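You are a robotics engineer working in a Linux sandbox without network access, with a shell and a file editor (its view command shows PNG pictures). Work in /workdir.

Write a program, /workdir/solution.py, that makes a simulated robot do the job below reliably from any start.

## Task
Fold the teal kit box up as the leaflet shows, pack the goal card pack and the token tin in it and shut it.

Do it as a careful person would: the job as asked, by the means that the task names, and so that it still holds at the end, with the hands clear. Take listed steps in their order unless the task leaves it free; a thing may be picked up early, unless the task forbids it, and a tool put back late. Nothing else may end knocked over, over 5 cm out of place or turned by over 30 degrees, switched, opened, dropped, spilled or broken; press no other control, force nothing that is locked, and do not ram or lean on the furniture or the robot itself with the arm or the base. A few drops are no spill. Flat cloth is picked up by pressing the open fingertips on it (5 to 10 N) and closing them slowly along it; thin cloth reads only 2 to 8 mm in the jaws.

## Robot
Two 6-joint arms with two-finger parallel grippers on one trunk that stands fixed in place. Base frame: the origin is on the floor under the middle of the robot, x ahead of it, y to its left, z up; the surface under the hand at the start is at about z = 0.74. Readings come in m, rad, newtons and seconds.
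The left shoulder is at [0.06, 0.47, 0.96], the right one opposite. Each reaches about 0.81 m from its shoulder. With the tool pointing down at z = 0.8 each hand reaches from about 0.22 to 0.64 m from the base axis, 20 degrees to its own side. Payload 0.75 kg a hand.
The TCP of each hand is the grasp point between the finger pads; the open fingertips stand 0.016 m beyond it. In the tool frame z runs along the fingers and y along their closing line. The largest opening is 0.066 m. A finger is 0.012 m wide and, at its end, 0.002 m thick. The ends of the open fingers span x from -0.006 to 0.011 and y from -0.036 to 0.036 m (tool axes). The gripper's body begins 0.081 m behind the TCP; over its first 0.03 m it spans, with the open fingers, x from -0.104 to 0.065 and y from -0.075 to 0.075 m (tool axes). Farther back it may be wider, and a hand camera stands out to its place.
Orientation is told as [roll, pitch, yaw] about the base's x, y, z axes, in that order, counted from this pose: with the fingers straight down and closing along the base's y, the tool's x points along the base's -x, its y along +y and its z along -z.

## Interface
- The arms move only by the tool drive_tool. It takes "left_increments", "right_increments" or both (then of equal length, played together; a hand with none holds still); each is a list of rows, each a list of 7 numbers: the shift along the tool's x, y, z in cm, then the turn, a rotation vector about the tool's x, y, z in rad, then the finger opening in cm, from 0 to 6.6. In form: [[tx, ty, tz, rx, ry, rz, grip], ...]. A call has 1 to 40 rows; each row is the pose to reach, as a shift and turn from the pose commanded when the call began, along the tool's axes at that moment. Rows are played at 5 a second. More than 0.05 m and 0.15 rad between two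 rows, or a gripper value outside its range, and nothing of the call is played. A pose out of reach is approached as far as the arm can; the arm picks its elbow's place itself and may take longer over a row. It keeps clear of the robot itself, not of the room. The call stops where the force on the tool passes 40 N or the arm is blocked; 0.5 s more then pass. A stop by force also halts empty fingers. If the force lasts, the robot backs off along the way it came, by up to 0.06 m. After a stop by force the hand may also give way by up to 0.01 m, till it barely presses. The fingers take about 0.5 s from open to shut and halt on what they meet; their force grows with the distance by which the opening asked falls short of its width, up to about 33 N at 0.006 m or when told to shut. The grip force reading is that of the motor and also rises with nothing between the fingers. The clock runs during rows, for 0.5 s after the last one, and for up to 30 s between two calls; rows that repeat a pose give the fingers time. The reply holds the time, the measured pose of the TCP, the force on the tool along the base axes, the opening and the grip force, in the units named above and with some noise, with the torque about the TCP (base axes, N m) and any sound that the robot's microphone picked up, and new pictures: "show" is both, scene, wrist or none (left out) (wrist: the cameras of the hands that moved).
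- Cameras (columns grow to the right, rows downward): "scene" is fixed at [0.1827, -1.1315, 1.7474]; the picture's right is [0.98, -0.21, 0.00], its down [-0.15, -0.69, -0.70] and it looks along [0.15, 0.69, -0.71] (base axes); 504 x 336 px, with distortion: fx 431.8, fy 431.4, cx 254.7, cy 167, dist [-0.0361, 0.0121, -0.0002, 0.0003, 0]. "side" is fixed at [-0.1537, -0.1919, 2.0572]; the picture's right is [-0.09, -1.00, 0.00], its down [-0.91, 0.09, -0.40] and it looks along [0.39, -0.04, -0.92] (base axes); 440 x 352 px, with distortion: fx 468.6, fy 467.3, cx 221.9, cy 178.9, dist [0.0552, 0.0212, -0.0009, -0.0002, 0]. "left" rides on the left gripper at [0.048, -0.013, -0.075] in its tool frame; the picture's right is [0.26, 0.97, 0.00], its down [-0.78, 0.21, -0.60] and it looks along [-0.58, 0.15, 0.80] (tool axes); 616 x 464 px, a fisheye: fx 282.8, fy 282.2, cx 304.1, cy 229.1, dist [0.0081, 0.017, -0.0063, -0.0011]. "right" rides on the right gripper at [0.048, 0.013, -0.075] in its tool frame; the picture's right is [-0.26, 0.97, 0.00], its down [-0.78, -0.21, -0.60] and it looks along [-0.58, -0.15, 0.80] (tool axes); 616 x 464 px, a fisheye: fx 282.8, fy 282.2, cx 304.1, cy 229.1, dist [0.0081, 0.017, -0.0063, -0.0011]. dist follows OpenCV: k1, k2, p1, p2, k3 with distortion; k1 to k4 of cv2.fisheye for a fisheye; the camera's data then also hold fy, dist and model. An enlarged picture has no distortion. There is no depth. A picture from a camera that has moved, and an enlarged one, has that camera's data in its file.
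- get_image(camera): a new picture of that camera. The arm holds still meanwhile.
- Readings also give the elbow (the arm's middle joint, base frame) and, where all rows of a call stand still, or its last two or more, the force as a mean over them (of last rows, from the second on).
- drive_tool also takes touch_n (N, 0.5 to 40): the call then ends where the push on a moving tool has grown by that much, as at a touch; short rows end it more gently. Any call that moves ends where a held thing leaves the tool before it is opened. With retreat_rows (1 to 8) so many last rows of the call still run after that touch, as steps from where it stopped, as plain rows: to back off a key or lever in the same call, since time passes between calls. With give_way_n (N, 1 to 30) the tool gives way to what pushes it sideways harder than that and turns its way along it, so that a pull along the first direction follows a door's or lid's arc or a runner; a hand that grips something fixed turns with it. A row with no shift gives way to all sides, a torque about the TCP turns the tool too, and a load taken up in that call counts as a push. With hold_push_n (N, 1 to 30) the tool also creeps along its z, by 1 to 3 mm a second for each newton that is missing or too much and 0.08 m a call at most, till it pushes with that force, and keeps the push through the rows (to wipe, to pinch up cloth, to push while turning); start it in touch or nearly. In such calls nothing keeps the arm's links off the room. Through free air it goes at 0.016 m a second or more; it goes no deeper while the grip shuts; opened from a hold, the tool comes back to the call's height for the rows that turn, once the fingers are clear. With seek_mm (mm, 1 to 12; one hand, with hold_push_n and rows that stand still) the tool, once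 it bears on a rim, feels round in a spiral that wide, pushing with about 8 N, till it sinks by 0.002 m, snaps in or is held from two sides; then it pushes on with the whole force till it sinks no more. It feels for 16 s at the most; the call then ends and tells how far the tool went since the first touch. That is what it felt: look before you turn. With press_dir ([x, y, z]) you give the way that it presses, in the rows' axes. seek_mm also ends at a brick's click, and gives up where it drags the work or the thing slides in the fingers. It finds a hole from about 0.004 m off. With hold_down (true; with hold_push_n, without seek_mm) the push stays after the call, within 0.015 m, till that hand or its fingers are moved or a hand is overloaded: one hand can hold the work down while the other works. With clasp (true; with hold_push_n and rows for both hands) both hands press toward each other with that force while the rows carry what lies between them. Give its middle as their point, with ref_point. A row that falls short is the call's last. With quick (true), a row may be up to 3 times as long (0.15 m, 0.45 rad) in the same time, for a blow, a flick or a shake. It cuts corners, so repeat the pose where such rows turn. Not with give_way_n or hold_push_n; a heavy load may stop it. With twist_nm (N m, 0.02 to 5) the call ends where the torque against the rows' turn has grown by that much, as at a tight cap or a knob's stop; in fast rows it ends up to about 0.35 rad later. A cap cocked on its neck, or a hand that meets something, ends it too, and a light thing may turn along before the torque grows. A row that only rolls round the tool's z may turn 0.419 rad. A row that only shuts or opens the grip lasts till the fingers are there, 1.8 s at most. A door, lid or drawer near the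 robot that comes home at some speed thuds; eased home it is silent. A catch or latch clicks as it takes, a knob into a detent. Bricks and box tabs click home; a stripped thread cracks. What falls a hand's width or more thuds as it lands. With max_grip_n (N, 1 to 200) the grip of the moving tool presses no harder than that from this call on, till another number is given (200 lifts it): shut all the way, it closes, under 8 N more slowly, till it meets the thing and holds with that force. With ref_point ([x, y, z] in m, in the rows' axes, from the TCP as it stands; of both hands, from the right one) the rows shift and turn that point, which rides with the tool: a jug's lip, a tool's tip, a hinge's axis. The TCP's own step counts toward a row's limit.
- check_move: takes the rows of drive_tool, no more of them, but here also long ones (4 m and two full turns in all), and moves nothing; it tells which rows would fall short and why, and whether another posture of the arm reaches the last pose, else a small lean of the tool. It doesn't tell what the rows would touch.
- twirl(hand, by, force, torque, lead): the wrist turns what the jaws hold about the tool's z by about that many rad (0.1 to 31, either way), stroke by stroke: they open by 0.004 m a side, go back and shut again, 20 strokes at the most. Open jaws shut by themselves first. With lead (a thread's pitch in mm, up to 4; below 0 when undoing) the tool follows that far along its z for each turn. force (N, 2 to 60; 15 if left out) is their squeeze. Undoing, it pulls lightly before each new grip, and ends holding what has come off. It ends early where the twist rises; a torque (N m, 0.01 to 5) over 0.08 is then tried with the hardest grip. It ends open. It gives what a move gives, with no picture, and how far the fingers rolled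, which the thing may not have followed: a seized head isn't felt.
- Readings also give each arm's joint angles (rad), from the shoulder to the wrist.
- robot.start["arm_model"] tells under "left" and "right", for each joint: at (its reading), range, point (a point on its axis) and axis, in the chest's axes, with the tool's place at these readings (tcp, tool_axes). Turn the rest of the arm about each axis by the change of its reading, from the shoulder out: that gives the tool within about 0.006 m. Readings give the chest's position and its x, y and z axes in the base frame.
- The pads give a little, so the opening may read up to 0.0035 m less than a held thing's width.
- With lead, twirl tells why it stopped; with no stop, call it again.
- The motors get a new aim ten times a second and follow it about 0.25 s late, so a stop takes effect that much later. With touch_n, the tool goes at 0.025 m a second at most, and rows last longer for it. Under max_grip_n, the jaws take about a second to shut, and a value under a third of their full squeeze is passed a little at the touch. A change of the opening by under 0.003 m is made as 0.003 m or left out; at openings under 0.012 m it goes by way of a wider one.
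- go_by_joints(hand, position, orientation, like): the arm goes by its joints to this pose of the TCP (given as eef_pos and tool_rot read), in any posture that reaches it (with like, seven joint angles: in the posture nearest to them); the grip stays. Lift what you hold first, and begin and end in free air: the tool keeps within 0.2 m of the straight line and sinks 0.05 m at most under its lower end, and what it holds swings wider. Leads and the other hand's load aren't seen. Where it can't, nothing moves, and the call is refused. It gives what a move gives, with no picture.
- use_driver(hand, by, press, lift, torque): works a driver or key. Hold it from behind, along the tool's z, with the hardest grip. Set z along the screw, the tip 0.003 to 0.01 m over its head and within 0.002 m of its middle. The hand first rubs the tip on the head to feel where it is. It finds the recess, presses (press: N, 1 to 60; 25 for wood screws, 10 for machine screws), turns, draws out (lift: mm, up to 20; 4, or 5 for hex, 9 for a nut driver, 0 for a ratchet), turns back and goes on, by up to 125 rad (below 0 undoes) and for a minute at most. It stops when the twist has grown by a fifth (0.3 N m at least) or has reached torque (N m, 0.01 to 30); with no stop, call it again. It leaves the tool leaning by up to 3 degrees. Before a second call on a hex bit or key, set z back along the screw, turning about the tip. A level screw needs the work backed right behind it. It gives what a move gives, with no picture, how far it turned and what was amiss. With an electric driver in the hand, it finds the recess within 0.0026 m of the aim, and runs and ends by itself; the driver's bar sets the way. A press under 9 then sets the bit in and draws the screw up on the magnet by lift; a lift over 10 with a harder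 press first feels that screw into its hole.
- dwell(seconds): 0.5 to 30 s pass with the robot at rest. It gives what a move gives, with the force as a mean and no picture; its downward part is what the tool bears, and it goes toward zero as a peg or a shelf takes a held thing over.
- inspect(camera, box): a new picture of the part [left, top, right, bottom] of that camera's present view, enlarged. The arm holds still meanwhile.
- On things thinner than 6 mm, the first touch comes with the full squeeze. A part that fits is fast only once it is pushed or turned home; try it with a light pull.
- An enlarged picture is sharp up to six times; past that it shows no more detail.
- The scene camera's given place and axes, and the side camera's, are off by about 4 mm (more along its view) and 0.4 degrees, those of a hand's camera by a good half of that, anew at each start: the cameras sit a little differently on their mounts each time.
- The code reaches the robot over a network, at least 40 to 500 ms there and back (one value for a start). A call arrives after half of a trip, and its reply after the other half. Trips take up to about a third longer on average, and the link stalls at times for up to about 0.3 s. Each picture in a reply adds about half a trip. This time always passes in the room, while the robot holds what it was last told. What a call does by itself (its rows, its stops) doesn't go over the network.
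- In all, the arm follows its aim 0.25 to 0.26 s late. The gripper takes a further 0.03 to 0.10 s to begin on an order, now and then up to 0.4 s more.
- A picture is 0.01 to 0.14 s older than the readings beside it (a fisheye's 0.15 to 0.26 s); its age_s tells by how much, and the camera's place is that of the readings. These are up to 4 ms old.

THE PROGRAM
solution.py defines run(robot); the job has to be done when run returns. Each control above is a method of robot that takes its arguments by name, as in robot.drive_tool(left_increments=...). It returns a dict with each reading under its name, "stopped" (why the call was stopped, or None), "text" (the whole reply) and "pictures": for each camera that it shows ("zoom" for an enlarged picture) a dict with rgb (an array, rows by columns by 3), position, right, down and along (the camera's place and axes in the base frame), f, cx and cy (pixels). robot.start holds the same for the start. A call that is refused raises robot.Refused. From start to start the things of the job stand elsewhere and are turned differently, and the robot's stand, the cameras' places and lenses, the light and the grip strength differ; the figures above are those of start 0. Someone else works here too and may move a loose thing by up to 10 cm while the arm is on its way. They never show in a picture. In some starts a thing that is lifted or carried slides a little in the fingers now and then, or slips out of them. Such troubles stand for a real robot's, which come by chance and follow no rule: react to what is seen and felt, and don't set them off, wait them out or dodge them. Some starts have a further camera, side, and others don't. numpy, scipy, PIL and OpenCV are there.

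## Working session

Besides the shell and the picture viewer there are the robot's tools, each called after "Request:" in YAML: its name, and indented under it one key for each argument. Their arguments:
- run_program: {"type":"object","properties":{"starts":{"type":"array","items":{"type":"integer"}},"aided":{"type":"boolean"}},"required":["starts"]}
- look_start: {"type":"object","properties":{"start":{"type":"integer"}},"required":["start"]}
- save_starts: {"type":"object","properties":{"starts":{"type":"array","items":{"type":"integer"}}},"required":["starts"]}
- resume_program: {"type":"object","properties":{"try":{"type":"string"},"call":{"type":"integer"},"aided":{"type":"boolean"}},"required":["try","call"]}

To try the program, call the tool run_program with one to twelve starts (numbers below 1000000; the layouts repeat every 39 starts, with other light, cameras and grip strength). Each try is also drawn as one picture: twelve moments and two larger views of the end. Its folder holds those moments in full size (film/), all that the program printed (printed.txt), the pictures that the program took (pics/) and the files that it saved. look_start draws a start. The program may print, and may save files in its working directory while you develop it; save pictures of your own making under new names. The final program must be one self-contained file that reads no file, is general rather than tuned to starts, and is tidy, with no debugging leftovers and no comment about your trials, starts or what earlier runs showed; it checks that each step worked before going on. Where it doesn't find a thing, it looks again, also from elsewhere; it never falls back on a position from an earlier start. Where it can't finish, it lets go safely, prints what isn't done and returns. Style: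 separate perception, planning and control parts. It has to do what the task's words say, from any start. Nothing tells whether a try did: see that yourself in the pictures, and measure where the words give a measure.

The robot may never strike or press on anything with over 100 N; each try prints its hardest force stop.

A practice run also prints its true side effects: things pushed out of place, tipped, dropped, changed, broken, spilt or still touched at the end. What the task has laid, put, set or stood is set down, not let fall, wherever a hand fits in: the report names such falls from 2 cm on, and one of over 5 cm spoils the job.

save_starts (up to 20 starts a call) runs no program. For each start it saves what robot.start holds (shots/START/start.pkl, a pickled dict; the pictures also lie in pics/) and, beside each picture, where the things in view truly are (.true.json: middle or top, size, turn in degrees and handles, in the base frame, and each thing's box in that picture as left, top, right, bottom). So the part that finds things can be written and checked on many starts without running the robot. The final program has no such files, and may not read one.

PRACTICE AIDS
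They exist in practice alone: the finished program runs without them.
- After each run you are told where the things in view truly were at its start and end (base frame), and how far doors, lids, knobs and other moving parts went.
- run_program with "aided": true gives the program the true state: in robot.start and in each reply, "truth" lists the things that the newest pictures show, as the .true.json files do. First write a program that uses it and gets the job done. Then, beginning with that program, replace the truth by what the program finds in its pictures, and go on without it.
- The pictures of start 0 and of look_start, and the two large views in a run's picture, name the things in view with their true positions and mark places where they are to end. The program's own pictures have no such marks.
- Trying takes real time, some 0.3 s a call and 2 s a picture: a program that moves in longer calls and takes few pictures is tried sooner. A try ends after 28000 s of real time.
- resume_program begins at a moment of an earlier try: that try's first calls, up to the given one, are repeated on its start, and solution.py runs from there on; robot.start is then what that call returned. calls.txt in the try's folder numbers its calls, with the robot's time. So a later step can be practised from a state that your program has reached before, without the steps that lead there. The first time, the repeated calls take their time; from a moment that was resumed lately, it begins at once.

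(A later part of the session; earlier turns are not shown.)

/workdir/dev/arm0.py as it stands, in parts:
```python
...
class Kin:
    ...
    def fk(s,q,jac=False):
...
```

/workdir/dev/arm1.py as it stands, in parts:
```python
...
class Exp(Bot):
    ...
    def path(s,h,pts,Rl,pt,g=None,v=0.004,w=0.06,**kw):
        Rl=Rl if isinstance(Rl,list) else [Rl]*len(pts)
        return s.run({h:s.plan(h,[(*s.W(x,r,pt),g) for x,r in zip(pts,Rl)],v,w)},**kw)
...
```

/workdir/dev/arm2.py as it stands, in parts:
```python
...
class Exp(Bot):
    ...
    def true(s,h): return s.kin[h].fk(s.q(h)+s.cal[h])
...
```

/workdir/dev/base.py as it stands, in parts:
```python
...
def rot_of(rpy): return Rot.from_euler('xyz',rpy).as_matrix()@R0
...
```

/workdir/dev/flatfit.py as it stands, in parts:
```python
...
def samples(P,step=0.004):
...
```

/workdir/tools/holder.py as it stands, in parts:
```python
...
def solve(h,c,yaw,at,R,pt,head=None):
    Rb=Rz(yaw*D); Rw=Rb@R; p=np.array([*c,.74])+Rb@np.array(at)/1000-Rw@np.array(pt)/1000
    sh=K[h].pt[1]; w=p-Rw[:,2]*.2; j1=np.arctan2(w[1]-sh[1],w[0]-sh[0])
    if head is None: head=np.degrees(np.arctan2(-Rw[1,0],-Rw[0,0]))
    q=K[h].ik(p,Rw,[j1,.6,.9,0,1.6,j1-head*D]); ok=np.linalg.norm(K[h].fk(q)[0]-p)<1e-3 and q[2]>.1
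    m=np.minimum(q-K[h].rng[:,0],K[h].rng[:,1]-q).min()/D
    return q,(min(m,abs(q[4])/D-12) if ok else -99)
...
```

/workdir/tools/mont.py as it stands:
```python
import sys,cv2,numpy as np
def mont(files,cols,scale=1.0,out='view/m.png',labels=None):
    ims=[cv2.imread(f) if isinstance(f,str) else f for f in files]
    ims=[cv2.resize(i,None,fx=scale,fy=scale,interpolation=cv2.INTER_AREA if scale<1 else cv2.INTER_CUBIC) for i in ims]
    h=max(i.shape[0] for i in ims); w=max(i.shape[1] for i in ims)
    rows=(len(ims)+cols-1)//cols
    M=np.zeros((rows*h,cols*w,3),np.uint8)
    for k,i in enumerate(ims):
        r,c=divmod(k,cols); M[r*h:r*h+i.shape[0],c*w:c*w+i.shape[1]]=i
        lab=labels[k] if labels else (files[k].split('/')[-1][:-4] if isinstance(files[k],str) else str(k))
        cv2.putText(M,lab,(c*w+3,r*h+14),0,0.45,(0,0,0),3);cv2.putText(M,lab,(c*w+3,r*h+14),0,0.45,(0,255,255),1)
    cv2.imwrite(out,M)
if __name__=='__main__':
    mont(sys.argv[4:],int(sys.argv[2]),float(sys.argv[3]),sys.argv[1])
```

```bash
cd /workdir; python3 tools/mont.py view/s0.png 2 1.0 shots/0/pics/000_scene.png shots/0/pics/000_side.png shots/0/pics/000_left.png shots/0/pics/000_right.png; for r in 026 028 029 031 033 034 035 036 040 045 046; do echo $r $(ls runs/${r}_start0/pics/*.png 2>/dev/null | wc -l); done; cat runs/046_start0/out.txt | sed 's/ F\[[^]]*\]//g' | cut -c1-170
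```

```text
026 14
028 21
029 14
031 9
033 7
034 3
035 3
036 3
040 18
045 16
046 4
resume 529.5 529.5
(60, 38, 46) l [ 1.2 86.4 99.4] e[ 1.2 -1.   3. ] r [  2.1 -67.8  44.8] e[ 5.  -3.7 -1.2] l=39.1 bw=60.2 llw=93.4 rlw=86.7 lf=61.9 box 0 1 1 y-1 t0
(85, 50, 38) l [-0.1 35.2 85.7] e[-0.1 -0.8 -1.2] r [  2.1 -67.8  44.8] e[ 5.  -3.7 -1.2] l=49.5 bw=85.7 llw=93.4 rlw=86.7 lf=61.9 box 0 1 1 y-1 t0
(90, 56, 35) l [ 0.6 25.  77.6] e[ 0.6  0.2 -1.3] r [  2.1 -67.8  44.8] e[ 5.  -3.7 -1.2] l=56.1 bw=89.8 llw=93.4 rlw=86.7 lf=61.9 box 0 1 1 y-1 t0
span l [ 0.4 20.1 73.9] e[ 0.4  1.  -1.1] r [  2.7 -68.5  44.3] e[ 5.6 -4.4 -1.7] l=60.1 bw=90.7 llw=93.4 rlw=86.7 lf=61.9 box 0 1 1 y-1 t0
mark s1 543.0 wall 14
ready res [0. 0. 0.] [0. 0. 0.] l [ 2.9 19.9 73.7] e[ 2.9  0.8 -1.3] r [ -0.4 -93.2  71.7] e[-0.4  1.8  1.7] l=60.1 bw=90.7 llw=93.4 rlw=86.7 lf=61.9 box 2 0 1 y-2 t0
mark r 546.4 wall 19
push -76 res [-0.7  0.9  1. ] [0.2 0.8 0. ] l [ 2.1 19.4 73.7] e[ 2.1  0.3 -1.3] r [  0.6 -78.8  67. ] e[ 0.6 -2.8 -1. ] l=60.1 bw=90.6 llw=93.4 rlw=86.7 lf=65.7 box 2 0 
push -69 res [-1.6  2.1  2. ] [-0.4  0.6  2. ] l [ 3.1 18.9 74.5] e[ 3.1 -0.2 -0.6] r [  1.2 -71.1  60.1] e[ 1.2 -2.1 -2.9] l=59.6 bw=90.6 llw=93.4 rlw=86.7 lf=84.1 box 3
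push -62 res [-2.1  2.9  1.8] [-0.6 -0.1  1.8] l [ 2.7 17.8 77.1] e[ 2.7 -1.3  2.1] r [ -0.  -59.9  60.1] e[-0.   2.1  1.1] l=56.7 bw=90.6 llw=93.4 rlw=86.7 lf=107.7 box 
push -55 res [-2.1  3.2  1.3] [-0.5 -1.2  1. ] l [ 1.5 16.4 77.7] e[ 1.5 -2.7  2.6] r [ -2.2 -49.9  58.6] e[-2.2  5.1  2.6] l=56.5 bw=90.6 llw=93.4 rlw=86.7 lf=125.4 box 
push -55 res [-2.   3.3  1. ] [-0.5 -2.7  1.1] l [ 0.8 16.6 76.9] e[ 0.8 -2.5  1.9] r [ -2.8 -49.7  57.5] e[-2.8  5.3  1.5] l=57.9 bw=89.8 llw=93.4 rlw=86.7 lf=125.6 box 
lid 67 res [-1.8  2.9 -0.7] [-0.8 -3.7  1.2] l [ 0.6 15.7 74.2] e[ 0.6 -1.4  4. ] r [ -1.5 -50.3  52.3] e[-1.5  4.7  1.3] l=61.3 bw=89.2 llw=93.4 rlw=86.7 lf=126.6 box 0 
lid 72 res [-1.6  2.6  0.1] [-0.3 -3.4  2. ] l [-1.  17.  62.5] e[-1.   1.7 -2.7] r [ -2.4 -57.   48. ] e[-2.4 -1.  -2. ] l=75.0 bw=85.8 llw=93.4 rlw=86.7 lf=123.8 box -1
lid 77 res [-0.8  1.  -0.3] [-0.1 -2.7  3. ] l [-1.7 16.8 58.4] e[-1.7  3.3 -1.9] r [ -0.8 -59.9  47.2] e[-0.8 -2.9 -2.8] l=78.9 bw=85.9 llw=93.3 rlw=86.7 lf=120.5 box -1
lid 81 res [-0.2 -0.1 -1.2] [-0.3 -1.6  3.7] l [-1.  13.5 56.7] e[-1.   1.1  0.5] r [  0.6 -65.5  44.7] e[ 0.6 -4.5 -5.3] l=79.0 bw=88.9 llw=93.3 rlw=86.7 lf=118.1 box -1
86 res [-0.2 -0.1 -1.2] [-0.3 -1.6  3.7] l [-1.6 16.1 42.9] e[-1.6  5.1 -8.1] r [ -1.3 -73.7  53. ] e[-1.3  1.3 -0. ] l=94.0 bw=87.7 llw=93.3 rlw=87.4 lf=85.7 box -2 1 1 
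out res [-0.2 -0.1 -1.2] [-0.3 -1.6  3.7] l [-1.7 16.6 41.7] e[-1.7  5.6 -9.4] r [ -0.3 -45.   84.8] e[-0.3  0.  -0.2] l=95.4 bw=87.5 llw=93.3 rlw=87.5 lf=84.3 box -2 1 1
mark t1 560.5 wall 43
press res [-0.2 -0.1 -1.2] [-0.3 -1.6  3.7] l [-1.4 16.5 42.1] e[-1.4  5.4 -9. ] r [ -4.8 -49.2  39. ] e[-4.8 -4.2 -7. ] l=95.4 bw=87.5 llw=93.3 rlw=87.5 lf=84.3 box -2 1
left off res [-0.2 -0.1 -1.2] [-0.3 -1.6  3.7] l [  1.7 100.6 171.9] e[ 1.7 -0.4  0.8] r [ -4.9 -49.7  38.5] e[-4.9 -4.7 -7.5] l=95.4 bw=87.5 llw=93.3 rlw=87.5 lf=84.3 bo
free res [-0.2 -0.1 -1.2] [-0.3 -1.6  3.7] l [  0.6 101.8 171.7] e[0.6 0.8 0.6] r [   1.5 -119.9  129.5] e[ 1.5  0.1 -0.5] l=95.4 bw=87.5 llw=93.3 rlw=87.5 lf=84.3 box -2
later res [-0.2 -0.1 -1.2] [-0.3 -1.6  3.7] l [  0.8 103.  173.5] e[0.8 2.  2.5] r [   0.1 -120.5  130.5] e[ 0.1 -0.5  0.5] l=95.4 bw=87.5 llw=93.3 rlw=87.5 lf=84.3 box -
later res [-0.2 -0.1 -1.2] [-0.3 -1.6  3.7] l [  0.8 102.9 175. ] e[0.8 1.9 3.9] r [  -0.3 -120.9  131.1] e[-0.3 -0.9  1.1] l=95.4 bw=87.5 llw=93.3 rlw=87.5 lf=84.3 box -
later res [-0.2 -0.1 -1.2] [-0.3 -1.6  3.7] l [  0.9 102.8 176. ] e[0.9 1.8 4.9] r [  -0.1 -120.7  132. ] e[-0.1 -0.7  2. ] l=95.4 bw=87.5 llw=93.3 rlw=87.5 lf=84.3 box -
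```

View /workdir/view/s0.png

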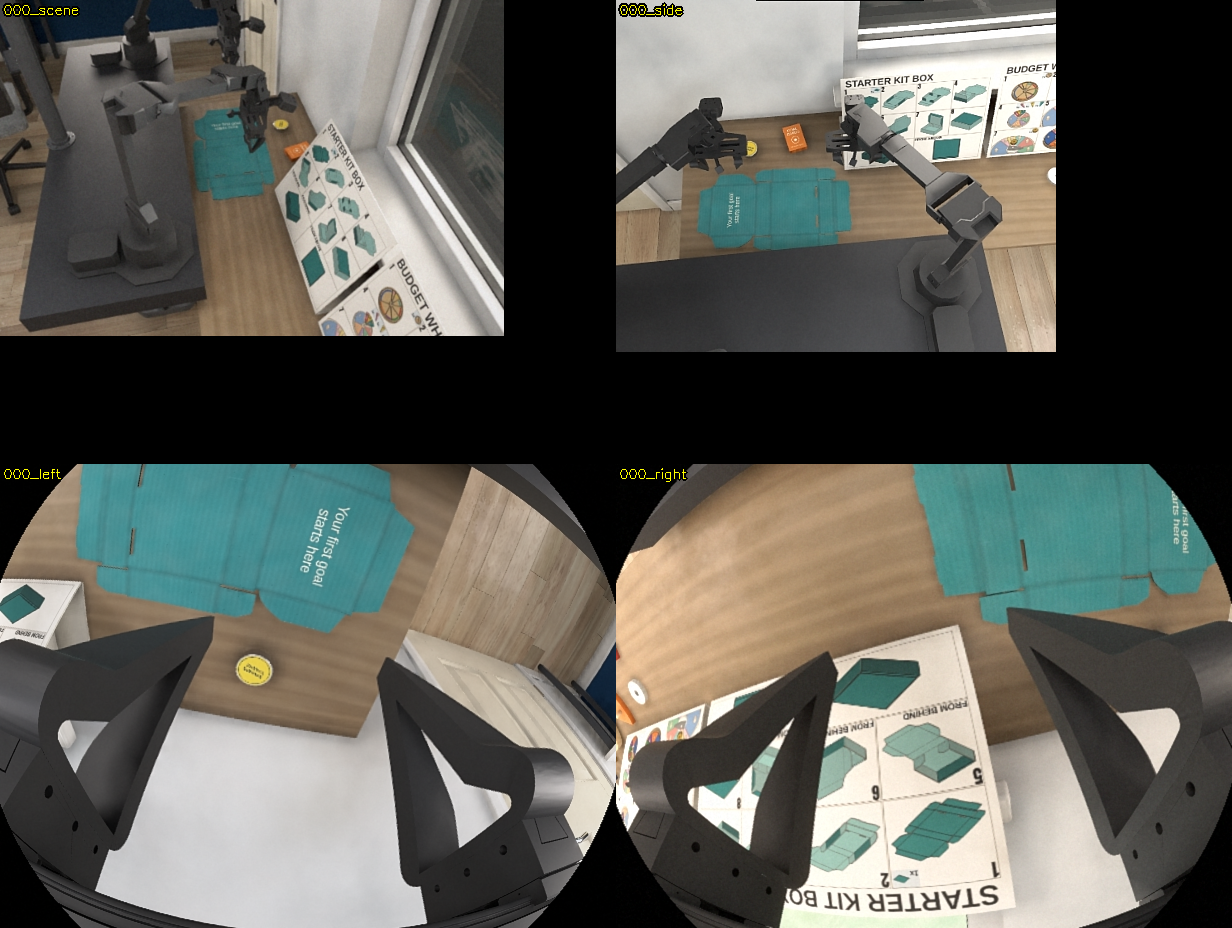

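```bash
cd /workdir; python3 - <<'E'
import sys; sys.path.insert(0,'dev')
from arm0 import *
np.set_printoptions(precision=4,suppress=True,linewidth=170)
for n in (0,7,12):
  st=pickle.load(open('shots/%d/start.pkl'%n,'rb'))
  print(n,st['chest position'],list(st.keys()) if n==0 else '')
  for h in ('left','right'):
    K=Kin(st['arm_model'][h],np.array([0,0,.96])); p,R,J,P=K.fk(np.zeros(6),True)
    if n==0 and h=='left': print(np.c_[P,J[3:].T],p,R,K.rng/D)
    else: print(P[[1,2,4]].ravel(),p)
    pic=st['pictures'][h]; Rt=rot_of(st[h+'_tool_rot']); print('  cam',Rt.T@(np.array(pic['position'])-st[h+'_eef_pos']),Rt.T@np.array(pic['along']),pic['rgb'].shape,pic['f'])
E
ls runs/029_start0/pics | head -8; ls runs/029_start0; python3 tools/mont.py view/a.png 3 0.7 $(ls runs/029_start0/pics/*.png | sed -n '4p;14p') $(ls runs/034_start0/pics/*.png | tail -1) $(ls runs/040_start0/pics/*.png | tail -1) $(ls runs/046_start0/pics/*.png | tail -2)
```

```text
0 [-0.0, 0.0001, 0.96] ['stopped', 'text', 't', 'left_eef_pos', 'left_tool_rot', 'left_force', 'left_ft_torque', 'left_width', 'left_finger_force', 'left_joint angles', 'left_elbow', 'right_eef_pos', 'right_tool_rot', 'right_force', 'right_ft_torque', 'right_width', 'right_finger_force', 'right_joint angles', 'right_elbow', 'chest position', 'chest axes', 'pictures', 'arm_model']
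[[ 0.06    0.47    0.912   0.      0.     -1.    ]
 [ 0.06    0.47    0.96   -0.      1.      0.    ]
 [ 0.1195  0.47    1.26   -0.      1.     -0.    ]
 [ 0.1195  0.47    1.46   -0.     -0.     -1.    ]
 [ 0.1195  0.47    1.56   -0.0001  1.      0.    ]
 [ 0.1195  0.47    1.6647 -0.0001  0.0001 -1.    ]] [0.1195 0.47   1.7597] [[ 1.      0.0007 -0.0007]
 [-0.0007  1.     -0.0001]
 [ 0.0007  0.0001  1.    ]] [[-175.0002  175.0002]
 [-103.9999   70.    ]
 [   2.0002  178.0002]
 [-175.0002  175.0002]
 [-105.0002  125.9997]
 [-175.0002  175.0002]]
  cam [ 0.0471 -0.0132 -0.0763] [-0.5761  0.1528  0.803 ] (464, 616, 3) 282.8
[ 0.06   -0.47    0.96    0.1196 -0.47    1.26    0.1195 -0.47    1.5599] [ 0.1194 -0.4701  1.7597]
  cam [ 0.049   0.0121 -0.0757] [-0.5759 -0.1534  0.8031] (464, 616, 3) 282.8
7 [-0.0002, -0.0, 0.96] 
[0.06   0.47   0.96   0.1196 0.47   1.26   0.1196 0.47   1.5599] [0.1194 0.47   1.7597]
  cam [ 0.0474 -0.0129 -0.0758] [-0.5766  0.1534  0.8025] (464, 616, 3) 282.8
[ 0.06   -0.47    0.96    0.1196 -0.47    1.26    0.1196 -0.47    1.5599] [ 0.1196 -0.4701  1.7597]
  cam [ 0.0488  0.0126 -0.0755] [-0.5767 -0.1527  0.8025] (464, 616, 3) 282.8
12 [-0.0001, -0.0001, 0.96] 
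[0.06   0.47   0.96   0.1195 0.47   1.26   0.1195 0.47   1.5601] [0.1195 0.47   1.7598]
  cam [ 0.048  -0.0133 -0.076 ] [-0.5768  0.1525  0.8026] (464, 616, 3) 282.8
[ 0.06   -0.47    0.96    0.1195 -0.47    1.26    0.1194 -0.47    1.56  ] [ 0.1194 -0.47    1.7598]
  cam [ 0.0485  0.0134 -0.0756] [-0.576  -0.1522  0.8031] (464, 616, 3) 282.8
074_right.json
074_right.png
075_scene.json
075_scene.png
083_right.json
083_right.png
090_right.json
090_right.png
calls.txt
film
film.png
log.pkl
out.txt
pics
printed.txt
solution.py
state.pkl
```

View /workdir/view/a.png

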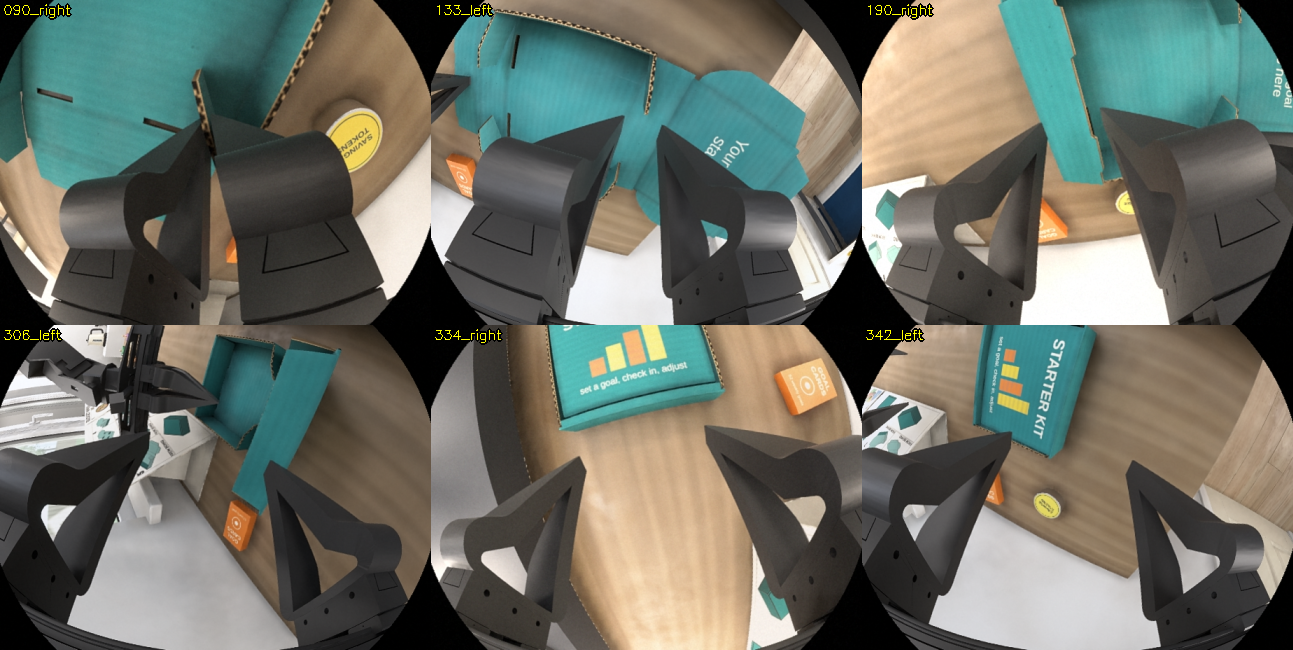

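```bash
cd /workdir; python3 tools/mont.py view/a.png 5 0.42 $(for n in $(seq 0 19); do echo shots/$n/pics/000_right.png; done); python3 tools/mont.py view/b.png 5 0.42 $(for n in $(seq 0 19); do echo shots/$n/pics/000_left.png; done)
```

```text
(no output)
```

View /workdir/view/a.png

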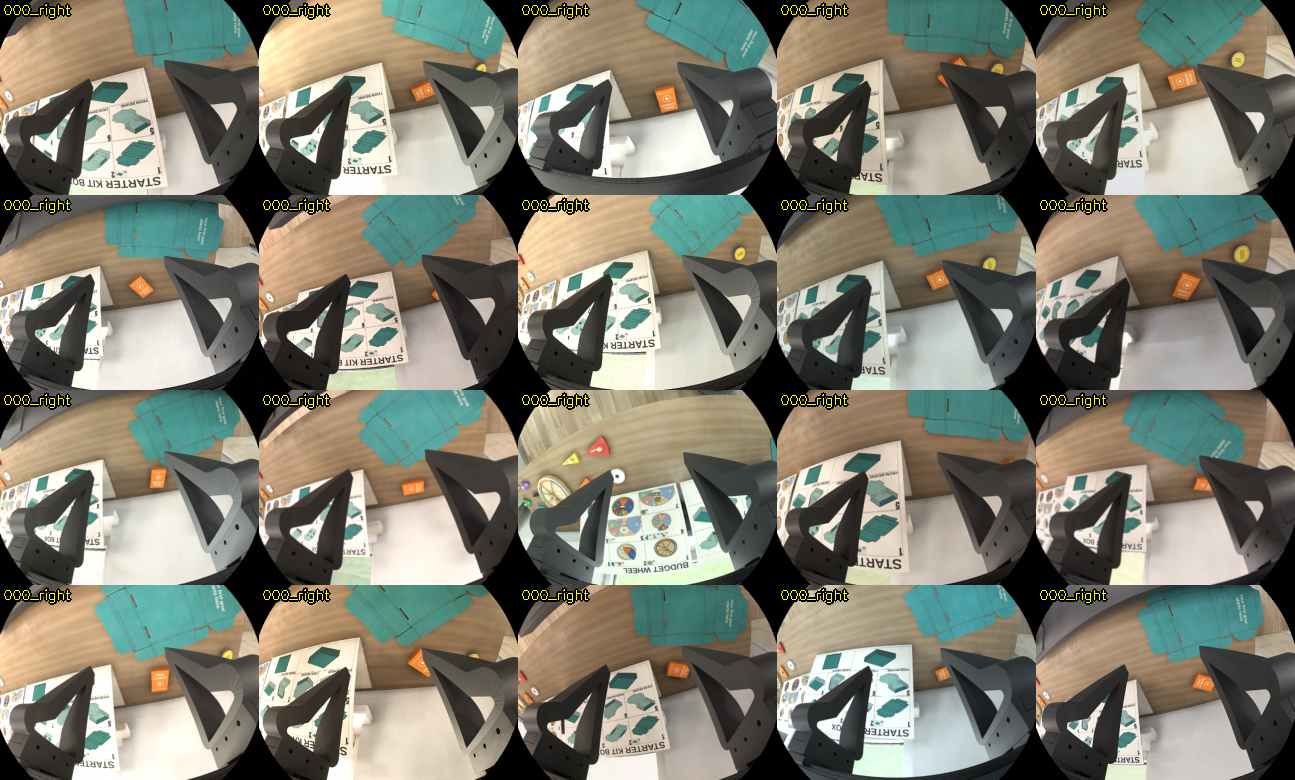

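View /workdir/view/b.png

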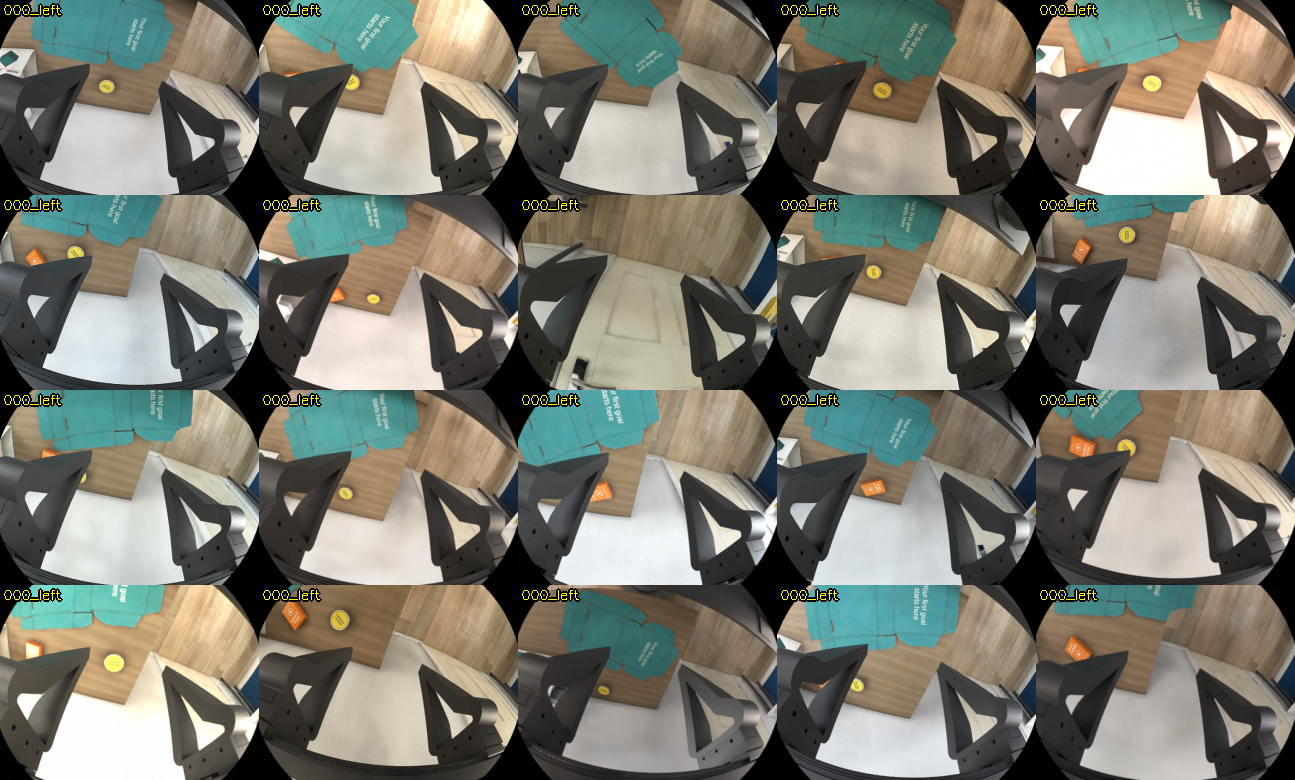

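```bash
mkdir -p /workdir/src; cd /workdir/src
cat > 00_head.py <<'E'
"""Fold the teal kit box, pack the card pack and the token tin in it, and shut it.

Lengths are in mm, angles in degrees (joint angles in rad), forces in N.
Box frame: the origin lies on the table under the middle of the box floor, v points
to the lid, u to the far side (to the right, seen from the box's front) and z up.
"""
from collections import namedtuple
from itertools import product

import cv2
import numpy as np
from scipy.ndimage import map_coordinates
from scipy.optimize import least_squares
from scipy.spatial.transform import Rotation

LEFT, RIGHT = "left", "right"
HANDS = (LEFT, RIGHT)
OTHER = {LEFT: RIGHT, RIGHT: LEFT}
DEG = np.pi / 180
TABLE = 740.0
UP = np.array([0.0, 0.0, 1.0])
TOOL_DOWN = np.diag([-1.0, 1.0, -1.0])


class Trouble(Exception):
    """A step did not work."""


class Stopped(Trouble):
    """The robot ended a move early."""


def vec(*values):
    return np.array(values, float)


def sin(degrees):
    return np.sin(degrees * DEG)


def cos(degrees):
    return np.cos(degrees * DEG)


def wrap(degrees, period=360):
    return (degrees + period / 2) % period - period / 2


def rotation(vector):
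    return cv2.Rodrigues(np.array(vector, float))[0]


def rotation_vector(matrix):
    return Rotation.from_matrix(matrix).as_rotvec()


def about(axis, degrees):
    """Rotation about the x (0), y (1) or z (2) axis; an array of angles gives a stack."""
    c, s = cos(np.asarray(degrees, float)), sin(np.asarray(degrees, float))
    i, j = (axis + 1) % 3, (axis + 2) % 3
    matrix = np.zeros(c.shape + (3, 3))
    matrix[..., axis, axis] = 1
    matrix[..., i, i] = matrix[..., j, j] = c
    matrix[..., j, i], matrix[..., i, j] = s, -s
    return matrix


def attitude(heading=0, pitch=0, roll=0):
    """Tool axes: pitch points the fingers along the heading, roll to its left."""
    return about(2, heading) @ about(0, roll) @ about(1, -pitch) @ TOOL_DOWN


def leaning(heading, by, toward):
    """Tool axes with the wrist leant by an angle toward a compass direction."""
    return rotation(vec(-sin(toward), cos(toward), 0) * by * DEG) @ attitude(heading)


def length(vectors):
    return np.linalg.norm(vectors, axis=-1)


E
cat > 10_models.py <<'E'
# ======================================================================================
# Models: the box, the things to pack, the arms and the grippers
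# ======================================================================================

CARD = 2.7
MID = CARD / 2
FLOOR_U, FLOOR_V, WALL, WALL_TOP = 84.0, 71.6, 43.1, 6.7
EAR_V, WING_U, LID_V, FLAP_V = 68.2, 79.6, 114.7, 247.6
SIDE_NAME = {1: "far", -1: "near"}
END_NAME = {1: "back", -1: "front"}

Panel = namedtuple("Panel", "parent hinge outward outline")


def make_panels():
    """The flat blank, parents first; outlines run counter-clockwise."""
    def mirrored(points):
        return [(-u, v) for u, v in points[::-1]]

    def both(points):
        return points + mirrored(points)

    panels = {
        "floor": Panel(None, None, None, both([(84, -71.6), (84, 71.6)])),
        "front wall": Panel("floor", (0, -71.6), (0, -1), both([(84, -114.7), (84, -71.6)])),
        "wall top": Panel("front wall", (0, -114.7), (0, -1), both([(81.5, -121.4), (81.5, -114.7)])),
        "inner wall": Panel("wall top", (0, -121.4), (0, -1), both(
            [(28, -162), (30, -164.7), (61, -164.7), (63, -162), (78.5, -162), (81.5, -121.4)])),
        "back wall": Panel("floor", (0, 71.6), (0, 1), both([(84, 71.6), (84, 114.7)])),
        "lid": Panel("back wall", (0, 114.7), (0, 1), both([(79.7, 114.7), (79.7, 247.6)])),
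        "flap": Panel("lid", (0, 247.6), (0, 1), both([(74.5, 247.6), (63, 282)])),
    }
    for s, name in SIDE_NAME.items():
        placed = list if s > 0 else mirrored
        side = name + " side"
        panels[side] = Panel("floor", (84 * s, 0), (s, 0), placed(
            [(84, -68.2), (127.2, -68.2), (127.2, 68.2), (84, 68.2)]))
        panels[name + " front ear"] = Panel(side, (0, -68.2), (0, -1), placed(
            [(86.8, -123.5), (115, -123.5), (125, -107), (125, -68.2), (86.8, -68.2)]))
        panels[name + " back ear"] = Panel(side, (0, 68.2), (0, 1), placed(
            [(86.8, 68.2), (125, 68.2), (125, 100), (115, 117.5), (86.8, 117.5)]))
        panels[name + " wing"] = Panel("lid", (79.6 * s, 0), (s, 0), placed(
            [(79.6, 120.5), (88, 123), (98, 131), (108, 144), (114.5, 158), (114.5, 227), (79.6, 240.5)]))
    return panels


PANELS = make_panels()
NAMES = list(PANELS)
HINGES = NAMES[1:]


def chain(name):
    """The hinges between the floor and a panel."""
    return [] if name == "floor" else chain(PANELS[name].parent) + [name]


def hull_lines(outline):
    """Outward normals and offsets of an outline's convex hull."""
    hull = cv2.convexHull(np.array(outline, np.float32))[:, 0].astype(float)
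    edge = np.roll(hull, -1, 0) - hull
    normal = np.c_[edge[:, 1], -edge[:, 0]] / length(edge)[:, None]
    return normal, (hull * normal).sum(1)


HULLS = [hull_lines(panel.outline) for panel in PANELS.values()]
CARRIES = np.array([[hinge in chain(name) for hinge in HINGES] for name in NAMES])


def outside_by(index, points):
    """How far points of a panel's plane lie outside its outline."""
    normal, offset = HULLS[index]
    return (points[..., :2] @ normal.T - offset).max(-1)


def sample_panels(edge_step=4.0, face_step=13.0):
    """Rows of (panel, u, v, du, dv) along the outlines and of (panel, u, v) on the faces."""
    edges, faces = [], []
    for index, panel in enumerate(PANELS.values()):
        outline = np.array(panel.outline, float)
        for a, b in zip(outline, np.roll(outline, -1, 0)):
            count = int(length(b - a) / edge_step)
            edges += [(index, *(a + (b - a) * (i + 0.5) / count), *(b - a) / length(b - a))
                      for i in range(count)]
        low, high = outline.min(0) + 3, outline.max(0) - 3
        grid = product(*(np.linspace(a, b, int((b - a) / face_step) + 2) for a, b in zip(low, high)))
        faces += [(index, *point) for point in grid if outside_by(index, np.array(point)) < -2.9]
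    return np.array(edges), np.array(faces)


EDGE_SAMPLES, FACE_SAMPLES = sample_panels()


class Box:
    """Place (x, y, yaw) and hinge angles of the box."""

    def __init__(self, state=()):
        self.state = np.zeros(3 + len(HINGES))
        self.state[:len(state)] = state

    def __getitem__(self, hinge):
        return self.state[3 + HINGES.index(hinge)]

    def folded(self, angles):
        box = Box(self.state)
        for hinge, angle in angles.items():
            box.state[3 + HINGES.index(hinge)] = angle
        return box

    def moved(self, place):
        return Box(np.r_[place, self.state[3:]])

    @property
    def place(self):
        return self.state[:3]

    @property
    def origin(self):
        return vec(*self.state[:2], TABLE)

    @property
    def axes(self):
        return about(2, self.state[2])

    def to_base(self, points):
        return np.asarray(points, float) @ self.axes.T + self.origin

    def to_box(self, points):
        return (np.asarray(points, float) - self.origin) @ self.axes

    def frames(self):
        """For each panel, the turn and shift from the flat blank to the base frame."""
        frames = {"floor": (self.axes, self.origin)}
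        for name, angle in zip(HINGES, self.state[3:]):
            parent, hinge, outward, _ = PANELS[name]
            turn, shift = frames[parent]
            fold = rotation(vec(outward[1], -outward[0], 0) * angle * DEG)
            pivot = vec(*hinge, MID)
            frames[name] = turn @ fold, shift + turn @ (pivot - fold @ pivot)
        return tuple(map(np.array, zip(*frames.values())))

    def points(self, samples=FACE_SAMPLES):
        """Samples in the middle of the card, in the base frame."""
        turns, shifts = self.frames()
        index = samples[:, 0].astype(int)
        flat = np.c_[samples[:, 1:3], np.full(len(samples), MID)]
        return np.einsum("nij,nj->ni", turns[index], flat) + shifts[index]


UPPER_ARM, FOREARM, HAND_LENGTH = np.hypot(59.5, 300.0), 300.0, 199.8
ELBOW_OFFSET = np.arctan2(59.5, 300.0)
JOINT_RANGE = np.array([(-175, 175), (-104, 70), (2, 178), (-175, 175), (-105, 126), (-175, 175)]) * DEG
JOINT_AXES = ((2, -1), (1, 1), (1, 1), (2, -1), (1, 1), (2, -1))
LINKS = np.array([(0, 0, 0), (59.5, 0, 300), (0, 0, 200), (0, 0, 100), (0, 0, 105), (0, 0, 94.8)])
SHOULDER = {LEFT: vec(60, 470, 960), RIGHT: vec(60, -470, 960)}


def forward(hand, joints):
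    """TCP, tool axes, and a point on and the direction of each joint's axis."""
    point, axes, pivots, directions = SHOULDER[hand], np.eye(3), [], []
    for (axis, sign), link, angle in zip(JOINT_AXES, LINKS, joints):
        pivots.append(point)
        directions.append(sign * axes[:, axis])
        axes = axes @ about(axis, sign * angle / DEG)
        point = point + axes @ link
    return point, axes, np.array(pivots), np.array(directions)


def inverse(hand, tcp, axes):
    """Joint angles (elbow up, wrist unflipped) for one pose or a stack of poses."""
    wrist = tcp - HAND_LENGTH * axes[..., 2] - SHOULDER[hand]
    out, height = np.hypot(wrist[..., 0], wrist[..., 1]), wrist[..., 2]
    bend = np.arccos(np.clip((out ** 2 + height ** 2 - UPPER_ARM ** 2 - FOREARM ** 2)
                             / (2 * UPPER_ARM * FOREARM), -1, 1))
    waist = -np.arctan2(wrist[..., 1], wrist[..., 0])
    upper = np.arctan2(out, height) - np.arctan2(FOREARM * np.sin(bend), UPPER_ARM + FOREARM * np.cos(bend))
    rest = about(1, -(upper + bend) / DEG) @ about(2, waist / DEG) @ axes
    return np.stack([waist, upper - ELBOW_OFFSET, bend + ELBOW_OFFSET,
                     -np.arctan2(rest[..., 1, 2], rest[..., 0, 2]),
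                     np.arccos(np.clip(rest[..., 2, 2], -1, 1)),
                     -np.arctan2(rest[..., 2, 1], -rest[..., 2, 0])], -1)


def tool_pose(reply, hand):
    """The TCP and the tool axes as a reply reads them."""
    axes = Rotation.from_euler("xyz", reply[hand + "_tool_rot"]).as_matrix() @ TOOL_DOWN
    return 1000 * np.array(reply[hand + "_eef_pos"]), axes


E
cat > 20_camera.py <<'E'
# ======================================================================================
# Perception
# ======================================================================================

class Calibration:
    """Errors of an arm's joint readings and of its camera's mount."""

    SPREAD = np.r_[np.full(6, 0.03), np.full(3, 2.5), np.full(3, 0.005)]

    def __init__(self, hand, start):
        self.hand = hand
        self.errors = np.zeros(12)
        tcp, axes = tool_pose(start, hand)
        place, camera_axes = self.stated(start["pictures"][hand])
        self.mount = (place - tcp) @ axes, axes.T @ camera_axes

    @staticmethod
    def stated(picture):
        axes = np.array([picture["right"], picture["down"], picture["along"]]).T
        return 1000 * np.array(picture["position"]), Rotation.from_matrix(axes).as_matrix()

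    def joints(self, picture):
        """The joint readings at which a picture was taken."""
        place, camera_axes = self.stated(picture)
        axes = camera_axes @ self.mount[1].T
        return inverse(self.hand, place - axes @ self.mount[0], axes)

    def camera(self, joints, errors=None):
        """The camera's true place and axes."""
        errors = self.errors if errors is None else errors
        tcp, axes, _, _ = forward(self.hand, joints + errors[:6])
        return tcp + axes @ (self.mount[0] + errors[6:9]), axes @ rotation(errors[9:]) @ self.mount[1]


class View:
    """A picture of a hand's fisheye camera with its colour maps."""

    def __init__(self, picture, calibration):
        self.hand = calibration.hand
        self.joints = calibration.joints(picture)
        self.place, self.axes = calibration.camera(self.joints)
        self.focal = vec(picture["f"], picture["fy"])
        self.centre = vec(picture["cx"], picture["cy"])
        self.distortion = picture["dist"]
        rgb = cv2.GaussianBlur(np.asarray(picture["rgb"], np.float32), (0, 0), 0.7)
        self.rgb = rgb = rgb * self.white_balance(rgb, calibration.mount)
        self.contrast = (rgb[..., 1] + rgb[..., 2]) / 2 - rgb[..., 0]
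        self.teal = self.contrast / (rgb.mean(-1) + 12)
        grey = np.abs(cv2.GaussianBlur(self.teal, (0, 0), 1.0) - 0.04) < 0.16
        grey = cv2.morphologyEx(grey.astype(np.uint8), cv2.MORPH_OPEN, np.ones((7, 7), np.uint8))
        self.known = 1 - cv2.dilate(grey, np.ones((7, 7), np.uint8)).astype(np.float32)
        self.cover = self.known * np.where(self.teal > 0.25, 1, np.where(self.teal < -0.1, -2, 0))

    def white_balance(self, rgb, mount):
        """Gains that make the open fingers grey."""
        spots = np.array([(x, s * y, z) for s in (1, -1) for x, y, z in (
            (8, 37, 2), (12, 39, -8), (16, 41, -18), (20, 43, -28), (24, 46, -38), (24, 52, -38))])
        pixels = self.pixels((spots - mount[0]) @ mount[1])
        smooth = cv2.blur(rgb, (7, 7))
        colours = np.stack([self.read(smooth[..., i], pixels) for i in range(3)], -1) + 4
        return np.median(colours.mean(1, keepdims=True) / colours, 0).astype(np.float32)

    def pixels(self, points):
        """Pixels of points that are given in the camera's own axes."""
        radius = np.hypot(points[..., 0], points[..., 1]) + 1e-9
        angle = np.arctan2(radius, points[..., 2])
        bent = angle * np.polyval([*self.distortion[::-1], 1], np.minimum(angle, 1.4) ** 2)
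        return points[..., :2] * (bent / radius)[..., None] * self.focal + self.centre

    def project(self, points):
        return self.pixels((points - self.place) @ self.axes)

    @staticmethod
    def read(image, pixels, order=1):
        return map_coordinates(image, [pixels[..., 1], pixels[..., 0]], order=order)


E
cat > 22_tracker.py <<'E'
Fit = namedtuple("Fit", "box spread matched information")


def hidden(points, own, eye, turns, shifts):
    """Which points another panel hides from the eye."""
    covered = np.zeros(len(points), bool)
    for index, (turn, shift) in enumerate(zip(turns, shifts)):
        a, b = (points - shift) @ turn - MID * UP, (eye - shift) @ turn - MID * UP
        crossing = a + (b - a) * (a[:, 2] / (a[:, 2] - b[2] + 1e-9))[:, None]
        covered |= (a[:, 2] * np.sign(b[2]) < -0.5) & (own != index) & (outside_by(index, crossing) < 1)
    return covered


def visible_edges(view, turns, shifts, samples=EDGE_SAMPLES):
    """Outline points of the faces that the camera sees: panel, point, pixel, outward normal."""
    index = samples[:, 0].astype(int)
    turn, shift = turns[index], shifts[index]
    middle = np.einsum("nij,nj->ni", turn[..., :2], samples[:, 1:3]) + MID * turn[..., 2] + shift
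    along = np.einsum("nij,nj->ni", turn[..., :2], samples[:, 3:5])
    sight = view.place - middle
    facing = (sight * turn[..., 2]).sum(1) / length(sight)
    points = middle + MID * np.sign(facing)[:, None] * turn[..., 2]
    pixels = view.project(points)
    tangent = view.project(points + along) - pixels
    normal = np.sign(facing)[:, None] * np.c_[-tangent[:, 1], tangent[:, 0]] / (length(tangent)[:, None] + 1e-9)
    keep = (np.abs(facing) > 0.12) & ~hidden(points, index, view.place, turns, shifts)
    keep &= view.read(view.known, pixels) > 0.99
    return index[keep], points[keep], pixels[keep], normal[keep]


def find_edges(view, pixels, normals, reach):
    """Along each normal, the offset of the nearest step from teal to not teal, and whether there is one."""
    steps = np.arange(-reach - 3, reach + 3.01, 0.5)
    line = pixels[:, None] + steps[None, :, None] * normals[:, None]
    teal, contrast, known = (view.read(image, line) for image in (view.teal, view.contrast, view.known))

    def shifted(profile, by):
        return profile[:, 6 + by:profile.shape[1] - 6 + by]

    before, middle, after = (shifted(contrast, k - 1) - shifted(contrast, k + 1) for k in (-1, 0, 1))
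    inner, outer = shifted(teal, -4), np.minimum(shifted(teal, 3), shifted(teal, 5))
    edge = (middle >= before) & (middle > after) & (inner > 0.25) & (outer < 0.5 * inner - 0.05)
    edge &= (middle > 0.12 * shifted(contrast, -4)) & (shifted(known, 0) > 0.99)
    offset = steps[6:-6] + 0.25 * (before - after) / np.minimum(before - 2 * middle + after, -1e-6)
    best = np.where(edge, np.abs(offset), 1e9).argmin(1)
    rows = np.arange(len(best))
    return offset[rows, best], edge[rows, best]


def fit_box(views, box, spread, reaches, camera_spread=(0.7, 0.003)):
    """Fit the box's state, and small errors of each view's place, to the teal outlines."""
    count = len(box.state)
    prior = np.r_[spread, np.tile(np.repeat(camera_spread, 3), len(views))] ** -2.0
    change, start = np.zeros(len(prior)), box.state
    for reach in reaches:
        turns, shifts = box.frames()
        hinge_axes = np.array([turn @ vec(p.outward[1], -p.outward[0], 0)
                               for turn, p in zip(turns[1:], list(PANELS.values())[1:])])
        pivots = box.points(np.array([(i + 1, *PANELS[name].hinge) for i, name in enumerate(HINGES)]))
        rows, offsets, panels = [], [], []
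        for k, view in enumerate(views):
            index, points, pixels, normals = visible_edges(view, turns, shifts)
            offset, found = find_edges(view, pixels, normals, reach)
            index, points, pixels, normals = index[found], points[found], pixels[found], normals[found]
            slope = np.stack([((view.project(points + e) - pixels) * normals).sum(1) for e in np.eye(3)], 1)
            row = np.zeros((len(points), len(prior)))
            row[:, :2] = slope[:, :2]
            row[:, 2] = (np.cross(UP, points - box.origin) * slope).sum(1) * DEG
            swing = np.cross(hinge_axes, points[:, None] - pivots)
            row[:, 3:count] = (swing * slope[:, None]).sum(2) * CARRIES[index] * DEG
            row[:, count + 6 * k:count + 6 * k + 6] = -np.c_[slope, np.cross(points - view.place, slope)]
            rows.append(row)
            offsets.append(offset[found])
            panels.append(index)
        rows, offsets, panels = np.vstack(rows), np.concatenate(offsets), np.concatenate(panels)
        step, scale = np.zeros(len(prior)), max(0.5, reach / 3)
        for _ in range(6):
            miss = offsets - rows @ step
            weight = 1 / (1 + (miss / scale) ** 2) ** 2 / (2 * scale) ** 2
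            information = rows.T @ (rows * weight[:, None])
            step = np.linalg.solve(information + np.diag(prior), rows.T @ (weight * offsets) - prior * change)
        change += step
        box = Box(start + change[:count])
        for view, (shift, turn) in zip(views, step[count:].reshape(-1, 2, 3)):
            view.place, view.axes = view.place + shift, rotation(turn) @ view.axes
    matched = np.bincount(panels[np.abs(offsets - rows @ step) < 1], minlength=len(NAMES))
    spread = np.sqrt(np.diag(np.linalg.inv(information + np.diag(prior))))[:count]
    return Fit(box, spread, matched, information[count:, count:])


def locate_box(views, box, span, swing, stages=3):
    """Coarse search for the place at which the box covers the most teal and the least table."""
    points = box.to_box(box.points()).astype(np.float32)
    step, turn_step = 18.0, 7.0
    for stage in range(stages):
        grid = np.arange(-(span // step), span // step + 1) * step
        shifts = np.array([(x, y, 0) for x in grid for y in grid], np.float32)
        chosen = points[::3] if stage == 0 else points
        best = []
        for turn in np.arange(-(swing // turn_step), swing // turn_step + 1) * turn_step:
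            cloud = chosen @ about(2, box.state[2] + turn).T + box.origin + shifts[:, None]
            score = sum(view.read(view.cover, view.project(cloud), 0).sum(1) for view in views)
            best.append((score.max(), *shifts[score.argmax(), :2], turn))
        score, *move = max(best)
        box = box.moved(box.place + move)
        span, swing, step, turn_step = 1.5 * step, 1.5 * turn_step, step / 2.5, turn_step / 2.5
    return box, score / len(points)


def scan_hinge(views, box, hinge, angles):
    """The angle of one hinge at which the panels beyond it agree best with the pictures."""
    moving = CARRIES[:, HINGES.index(hinge)]
    edges = EDGE_SAMPLES[moving[EDGE_SAMPLES[:, 0].astype(int)]]
    faces = FACE_SAMPLES[moving[FACE_SAMPLES[:, 0].astype(int)]]
    scores = np.zeros(len(angles))
    for i, angle in enumerate(angles):
        trial = box.folded({hinge: angle})
        frames, inside = trial.frames(), trial.points(faces)
        for view in views:
            _, _, pixels, normals = visible_edges(view, *frames, edges)
            offset, found = find_edges(view, pixels, normals, 2.5)
            scores[i] += (found / (1 + (offset / 2) ** 2)).sum()
            scores[i] += np.minimum(view.read(view.cover, view.project(inside), 0), 0).sum() / 2
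    return box.folded({hinge: angles[scores.argmax()]})


E
cat > ../tools/lib.py <<'E'
import glob,sys,pickle,json,os,time
for _f in sorted(glob.glob('/workdir/src/[0-8]*.py')): exec(compile(open(_f).read(),_f,'exec'))
np.set_printoptions(precision=1,suppress=True,linewidth=190)
sys.path.insert(0,'/workdir/tools')
from mont import mont
def start(n): return pickle.load(open('/workdir/shots/%d/start.pkl'%n,'rb'))
def truth0(n):
    T={}
    for f in glob.glob('/workdir/shots/%d/pics/*.true.json'%n):
        for t in json.load(open(f))['things']: T[t['name']]=t
    return T
def overlay(view,box,reach=2,base=None):
    im=np.clip(view.rgb[...,::-1],0,255).astype(np.uint8).copy() if base is None else base
    im[view.known<.5]=im[view.known<.5]//2+np.array([40,0,40],np.uint8)
    _,_,px,n=visible_edges(view,*box.frames()); o,f=find_edges(view,px,n,reach)
    for p,a,b in zip(px,o,f): cv2.circle(im,tuple(np.round(p*8).astype(int).tolist()),8,(0,255,0) if b and abs(a)<1 else (0,255,255) if b else (0,0,255),-1,cv2.LINE_AA,3)
    return im
E
cd ..; cat > /tmp/t1.py <<'E'
exec(open('/workdir/tools/lib.py').read())
ims=[]
for n in range(20):
    st=start(n); T=truth0(n)['teal kit box']; cal={h:Calibration(h,st) for h in HANDS}
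    q=np.array(st['left_joint angles'])[[0,1,3,4,5,6]]
    V=[View(st['pictures'][h],cal[h]) for h in HANDS]; t=time.time()
    b,sc=locate_box(V,Box((340,0,0)),240,180); t=time.time()-t
    out=[]
    for v in V:
        b1,s1=locate_box([v],b,40,8); f=fit_box([v],b1,np.full(17,1e-3),(16,10,6,3,2,2),(30,.1)); out+=[round(s1,2),f.matched.sum()]; ims.append(overlay(v,b1))
    print(n,b.place-[T['centre'][0]*1000,T['centre'][1]*1000,T['yaw']],'%.2f %.1fs'%(sc,t),out,np.abs(inverse(LEFT,*tool_pose(st,LEFT))-q).max().round(4),np.round(cal[LEFT].mount[0],1))
mont(ims[:20],5,.5,'view/a.png'); mont(ims[20:],5,.5,'view/b.png')
E
python3 /tmp/t1.py
```

```text
0 [ 1.8 -3.   1.3] 1.42 1.7s [np.float64(0.82), np.int64(232), np.float64(0.65), np.int64(166)] 0.0016 [ 47.1 -13.2 -76.3]
1 [ 39.8  94.7 183.8] 1.05 1.5s [np.float64(0.53), np.int64(38), np.float64(0.54), np.int64(96)] 0.0013 [ 48.1 -12.6 -75.7]
2 [-17.4 -24.6   3.7] 1.29 1.3s [np.float64(0.8), np.int64(215), np.float64(0.57), np.int64(114)] 0.0017 [ 47.4 -13.  -76.5]
3 [-0.5 -0.1 -1. ] 1.22 1.6s [np.float64(0.71), np.int64(225), np.float64(0.57), np.int64(180)] 0.0012 [ 46.7 -12.8 -76.3]
4 [ -9.3 -11.    1.9] 1.12 1.7s [np.float64(0.65), np.int64(177), np.float64(0.56), np.int64(192)] 0.0031 [ 48.1 -13.3 -76.4]
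5 [ 15.6  92.9 188.2] 1.11 1.6s [np.float64(0.45), np.int64(56), np.float64(0.73), np.int64(82)] 0.0007 [ 48.1 -12.7 -76.2]
6 [-26.9  16.8   8.3] 1.20 1.5s [np.float64(0.79), np.int64(212), np.float64(0.63), np.int64(227)] 0.0031 [ 47.1 -12.8 -76.6]
7 [-8.1 13.3 -0.8] 0.60 1.5s [np.float64(0.0), np.int64(0), np.float64(0.6), np.int64(169)] 0.0014 [ 47.4 -12.9 -75.8]
8 [2.1 0.1 0.4] 1.23 1.6s [np.float64(0.73), np.int64(223), np.float64(0.55), np.int64(176)] 0.0017 [ 47.  -12.7 -76.3]
9 [ 0.5  5.7 -1.3] 0.78 1.6s [np.float64(0.35), np.int64(120), np.float64(0.48), np.int64(165)] 0.0016 [ 47.1 -12.5 -76.1]
10 [-2.1  3.7 -0.9] 1.44 1.5s [np.float64(0.65), np.int64(206), np.float64(0.84), np.int64(226)] 0.0015 [ 47.3 -12.9 -76.5]
11 [-16.5  -1.3   0.2] 1.39 1.6s [np.float64(0.79), np.int64(201), np.float64(0.76), np.int64(222)] 0.0017 [ 48.2 -11.9 -76.3]
12 [ 14.4 -22.4   4.4] 0.73 1.4s [np.float64(0.73), np.int64(91), np.float64(0.08), np.int64(39)] 0.0017 [ 48.  -13.3 -76. ]
13 [-0.3 -7.6 -1.9] 1.25 1.3s [np.float64(0.87), np.int64(245), np.float64(0.47), np.int64(158)] 0.001 [ 47.4 -12.9 -75.9]
14 [-11.2  -4.2  -4.1] 1.05 1.5s [np.float64(0.31), np.int64(125), np.float64(0.78), np.int64(245)] 0.0019 [ 46.6 -12.7 -76.5]
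15 [-17.  -4.  -5.] 1.09 1.5s [np.float64(0.46), np.int64(157), np.float64(0.69), np.int64(198)] 0.0016 [ 47.7 -13.6 -76.3]
16 [-5.8 17.1 -7.6] 0.44 1.4s [np.float64(0.01), np.int64(14), np.float64(0.44), np.int64(178)] 0.0029 [ 48.2 -12.9 -76.6]
17 [-2.9 13.7  2.8] 1.24 1.5s [np.float64(0.8), np.int64(304), np.float64(0.74), np.int64(261)] 0.0018 [ 47.6 -13.2 -76.1]
18 [ 2.1  9.2 -2. ] 1.24 1.4s [np.float64(0.67), np.int64(205), np.float64(0.62), np.int64(185)] 0.002 [ 47.9 -12.9 -75.4]
19 [ 19.1 -10.9   2.8] 1.10 1.3s [np.float64(0.33), np.int64(73), np.float64(0.81), np.int64(218)] 0.0012 [ 47.2 -12.2 -76.1]
```

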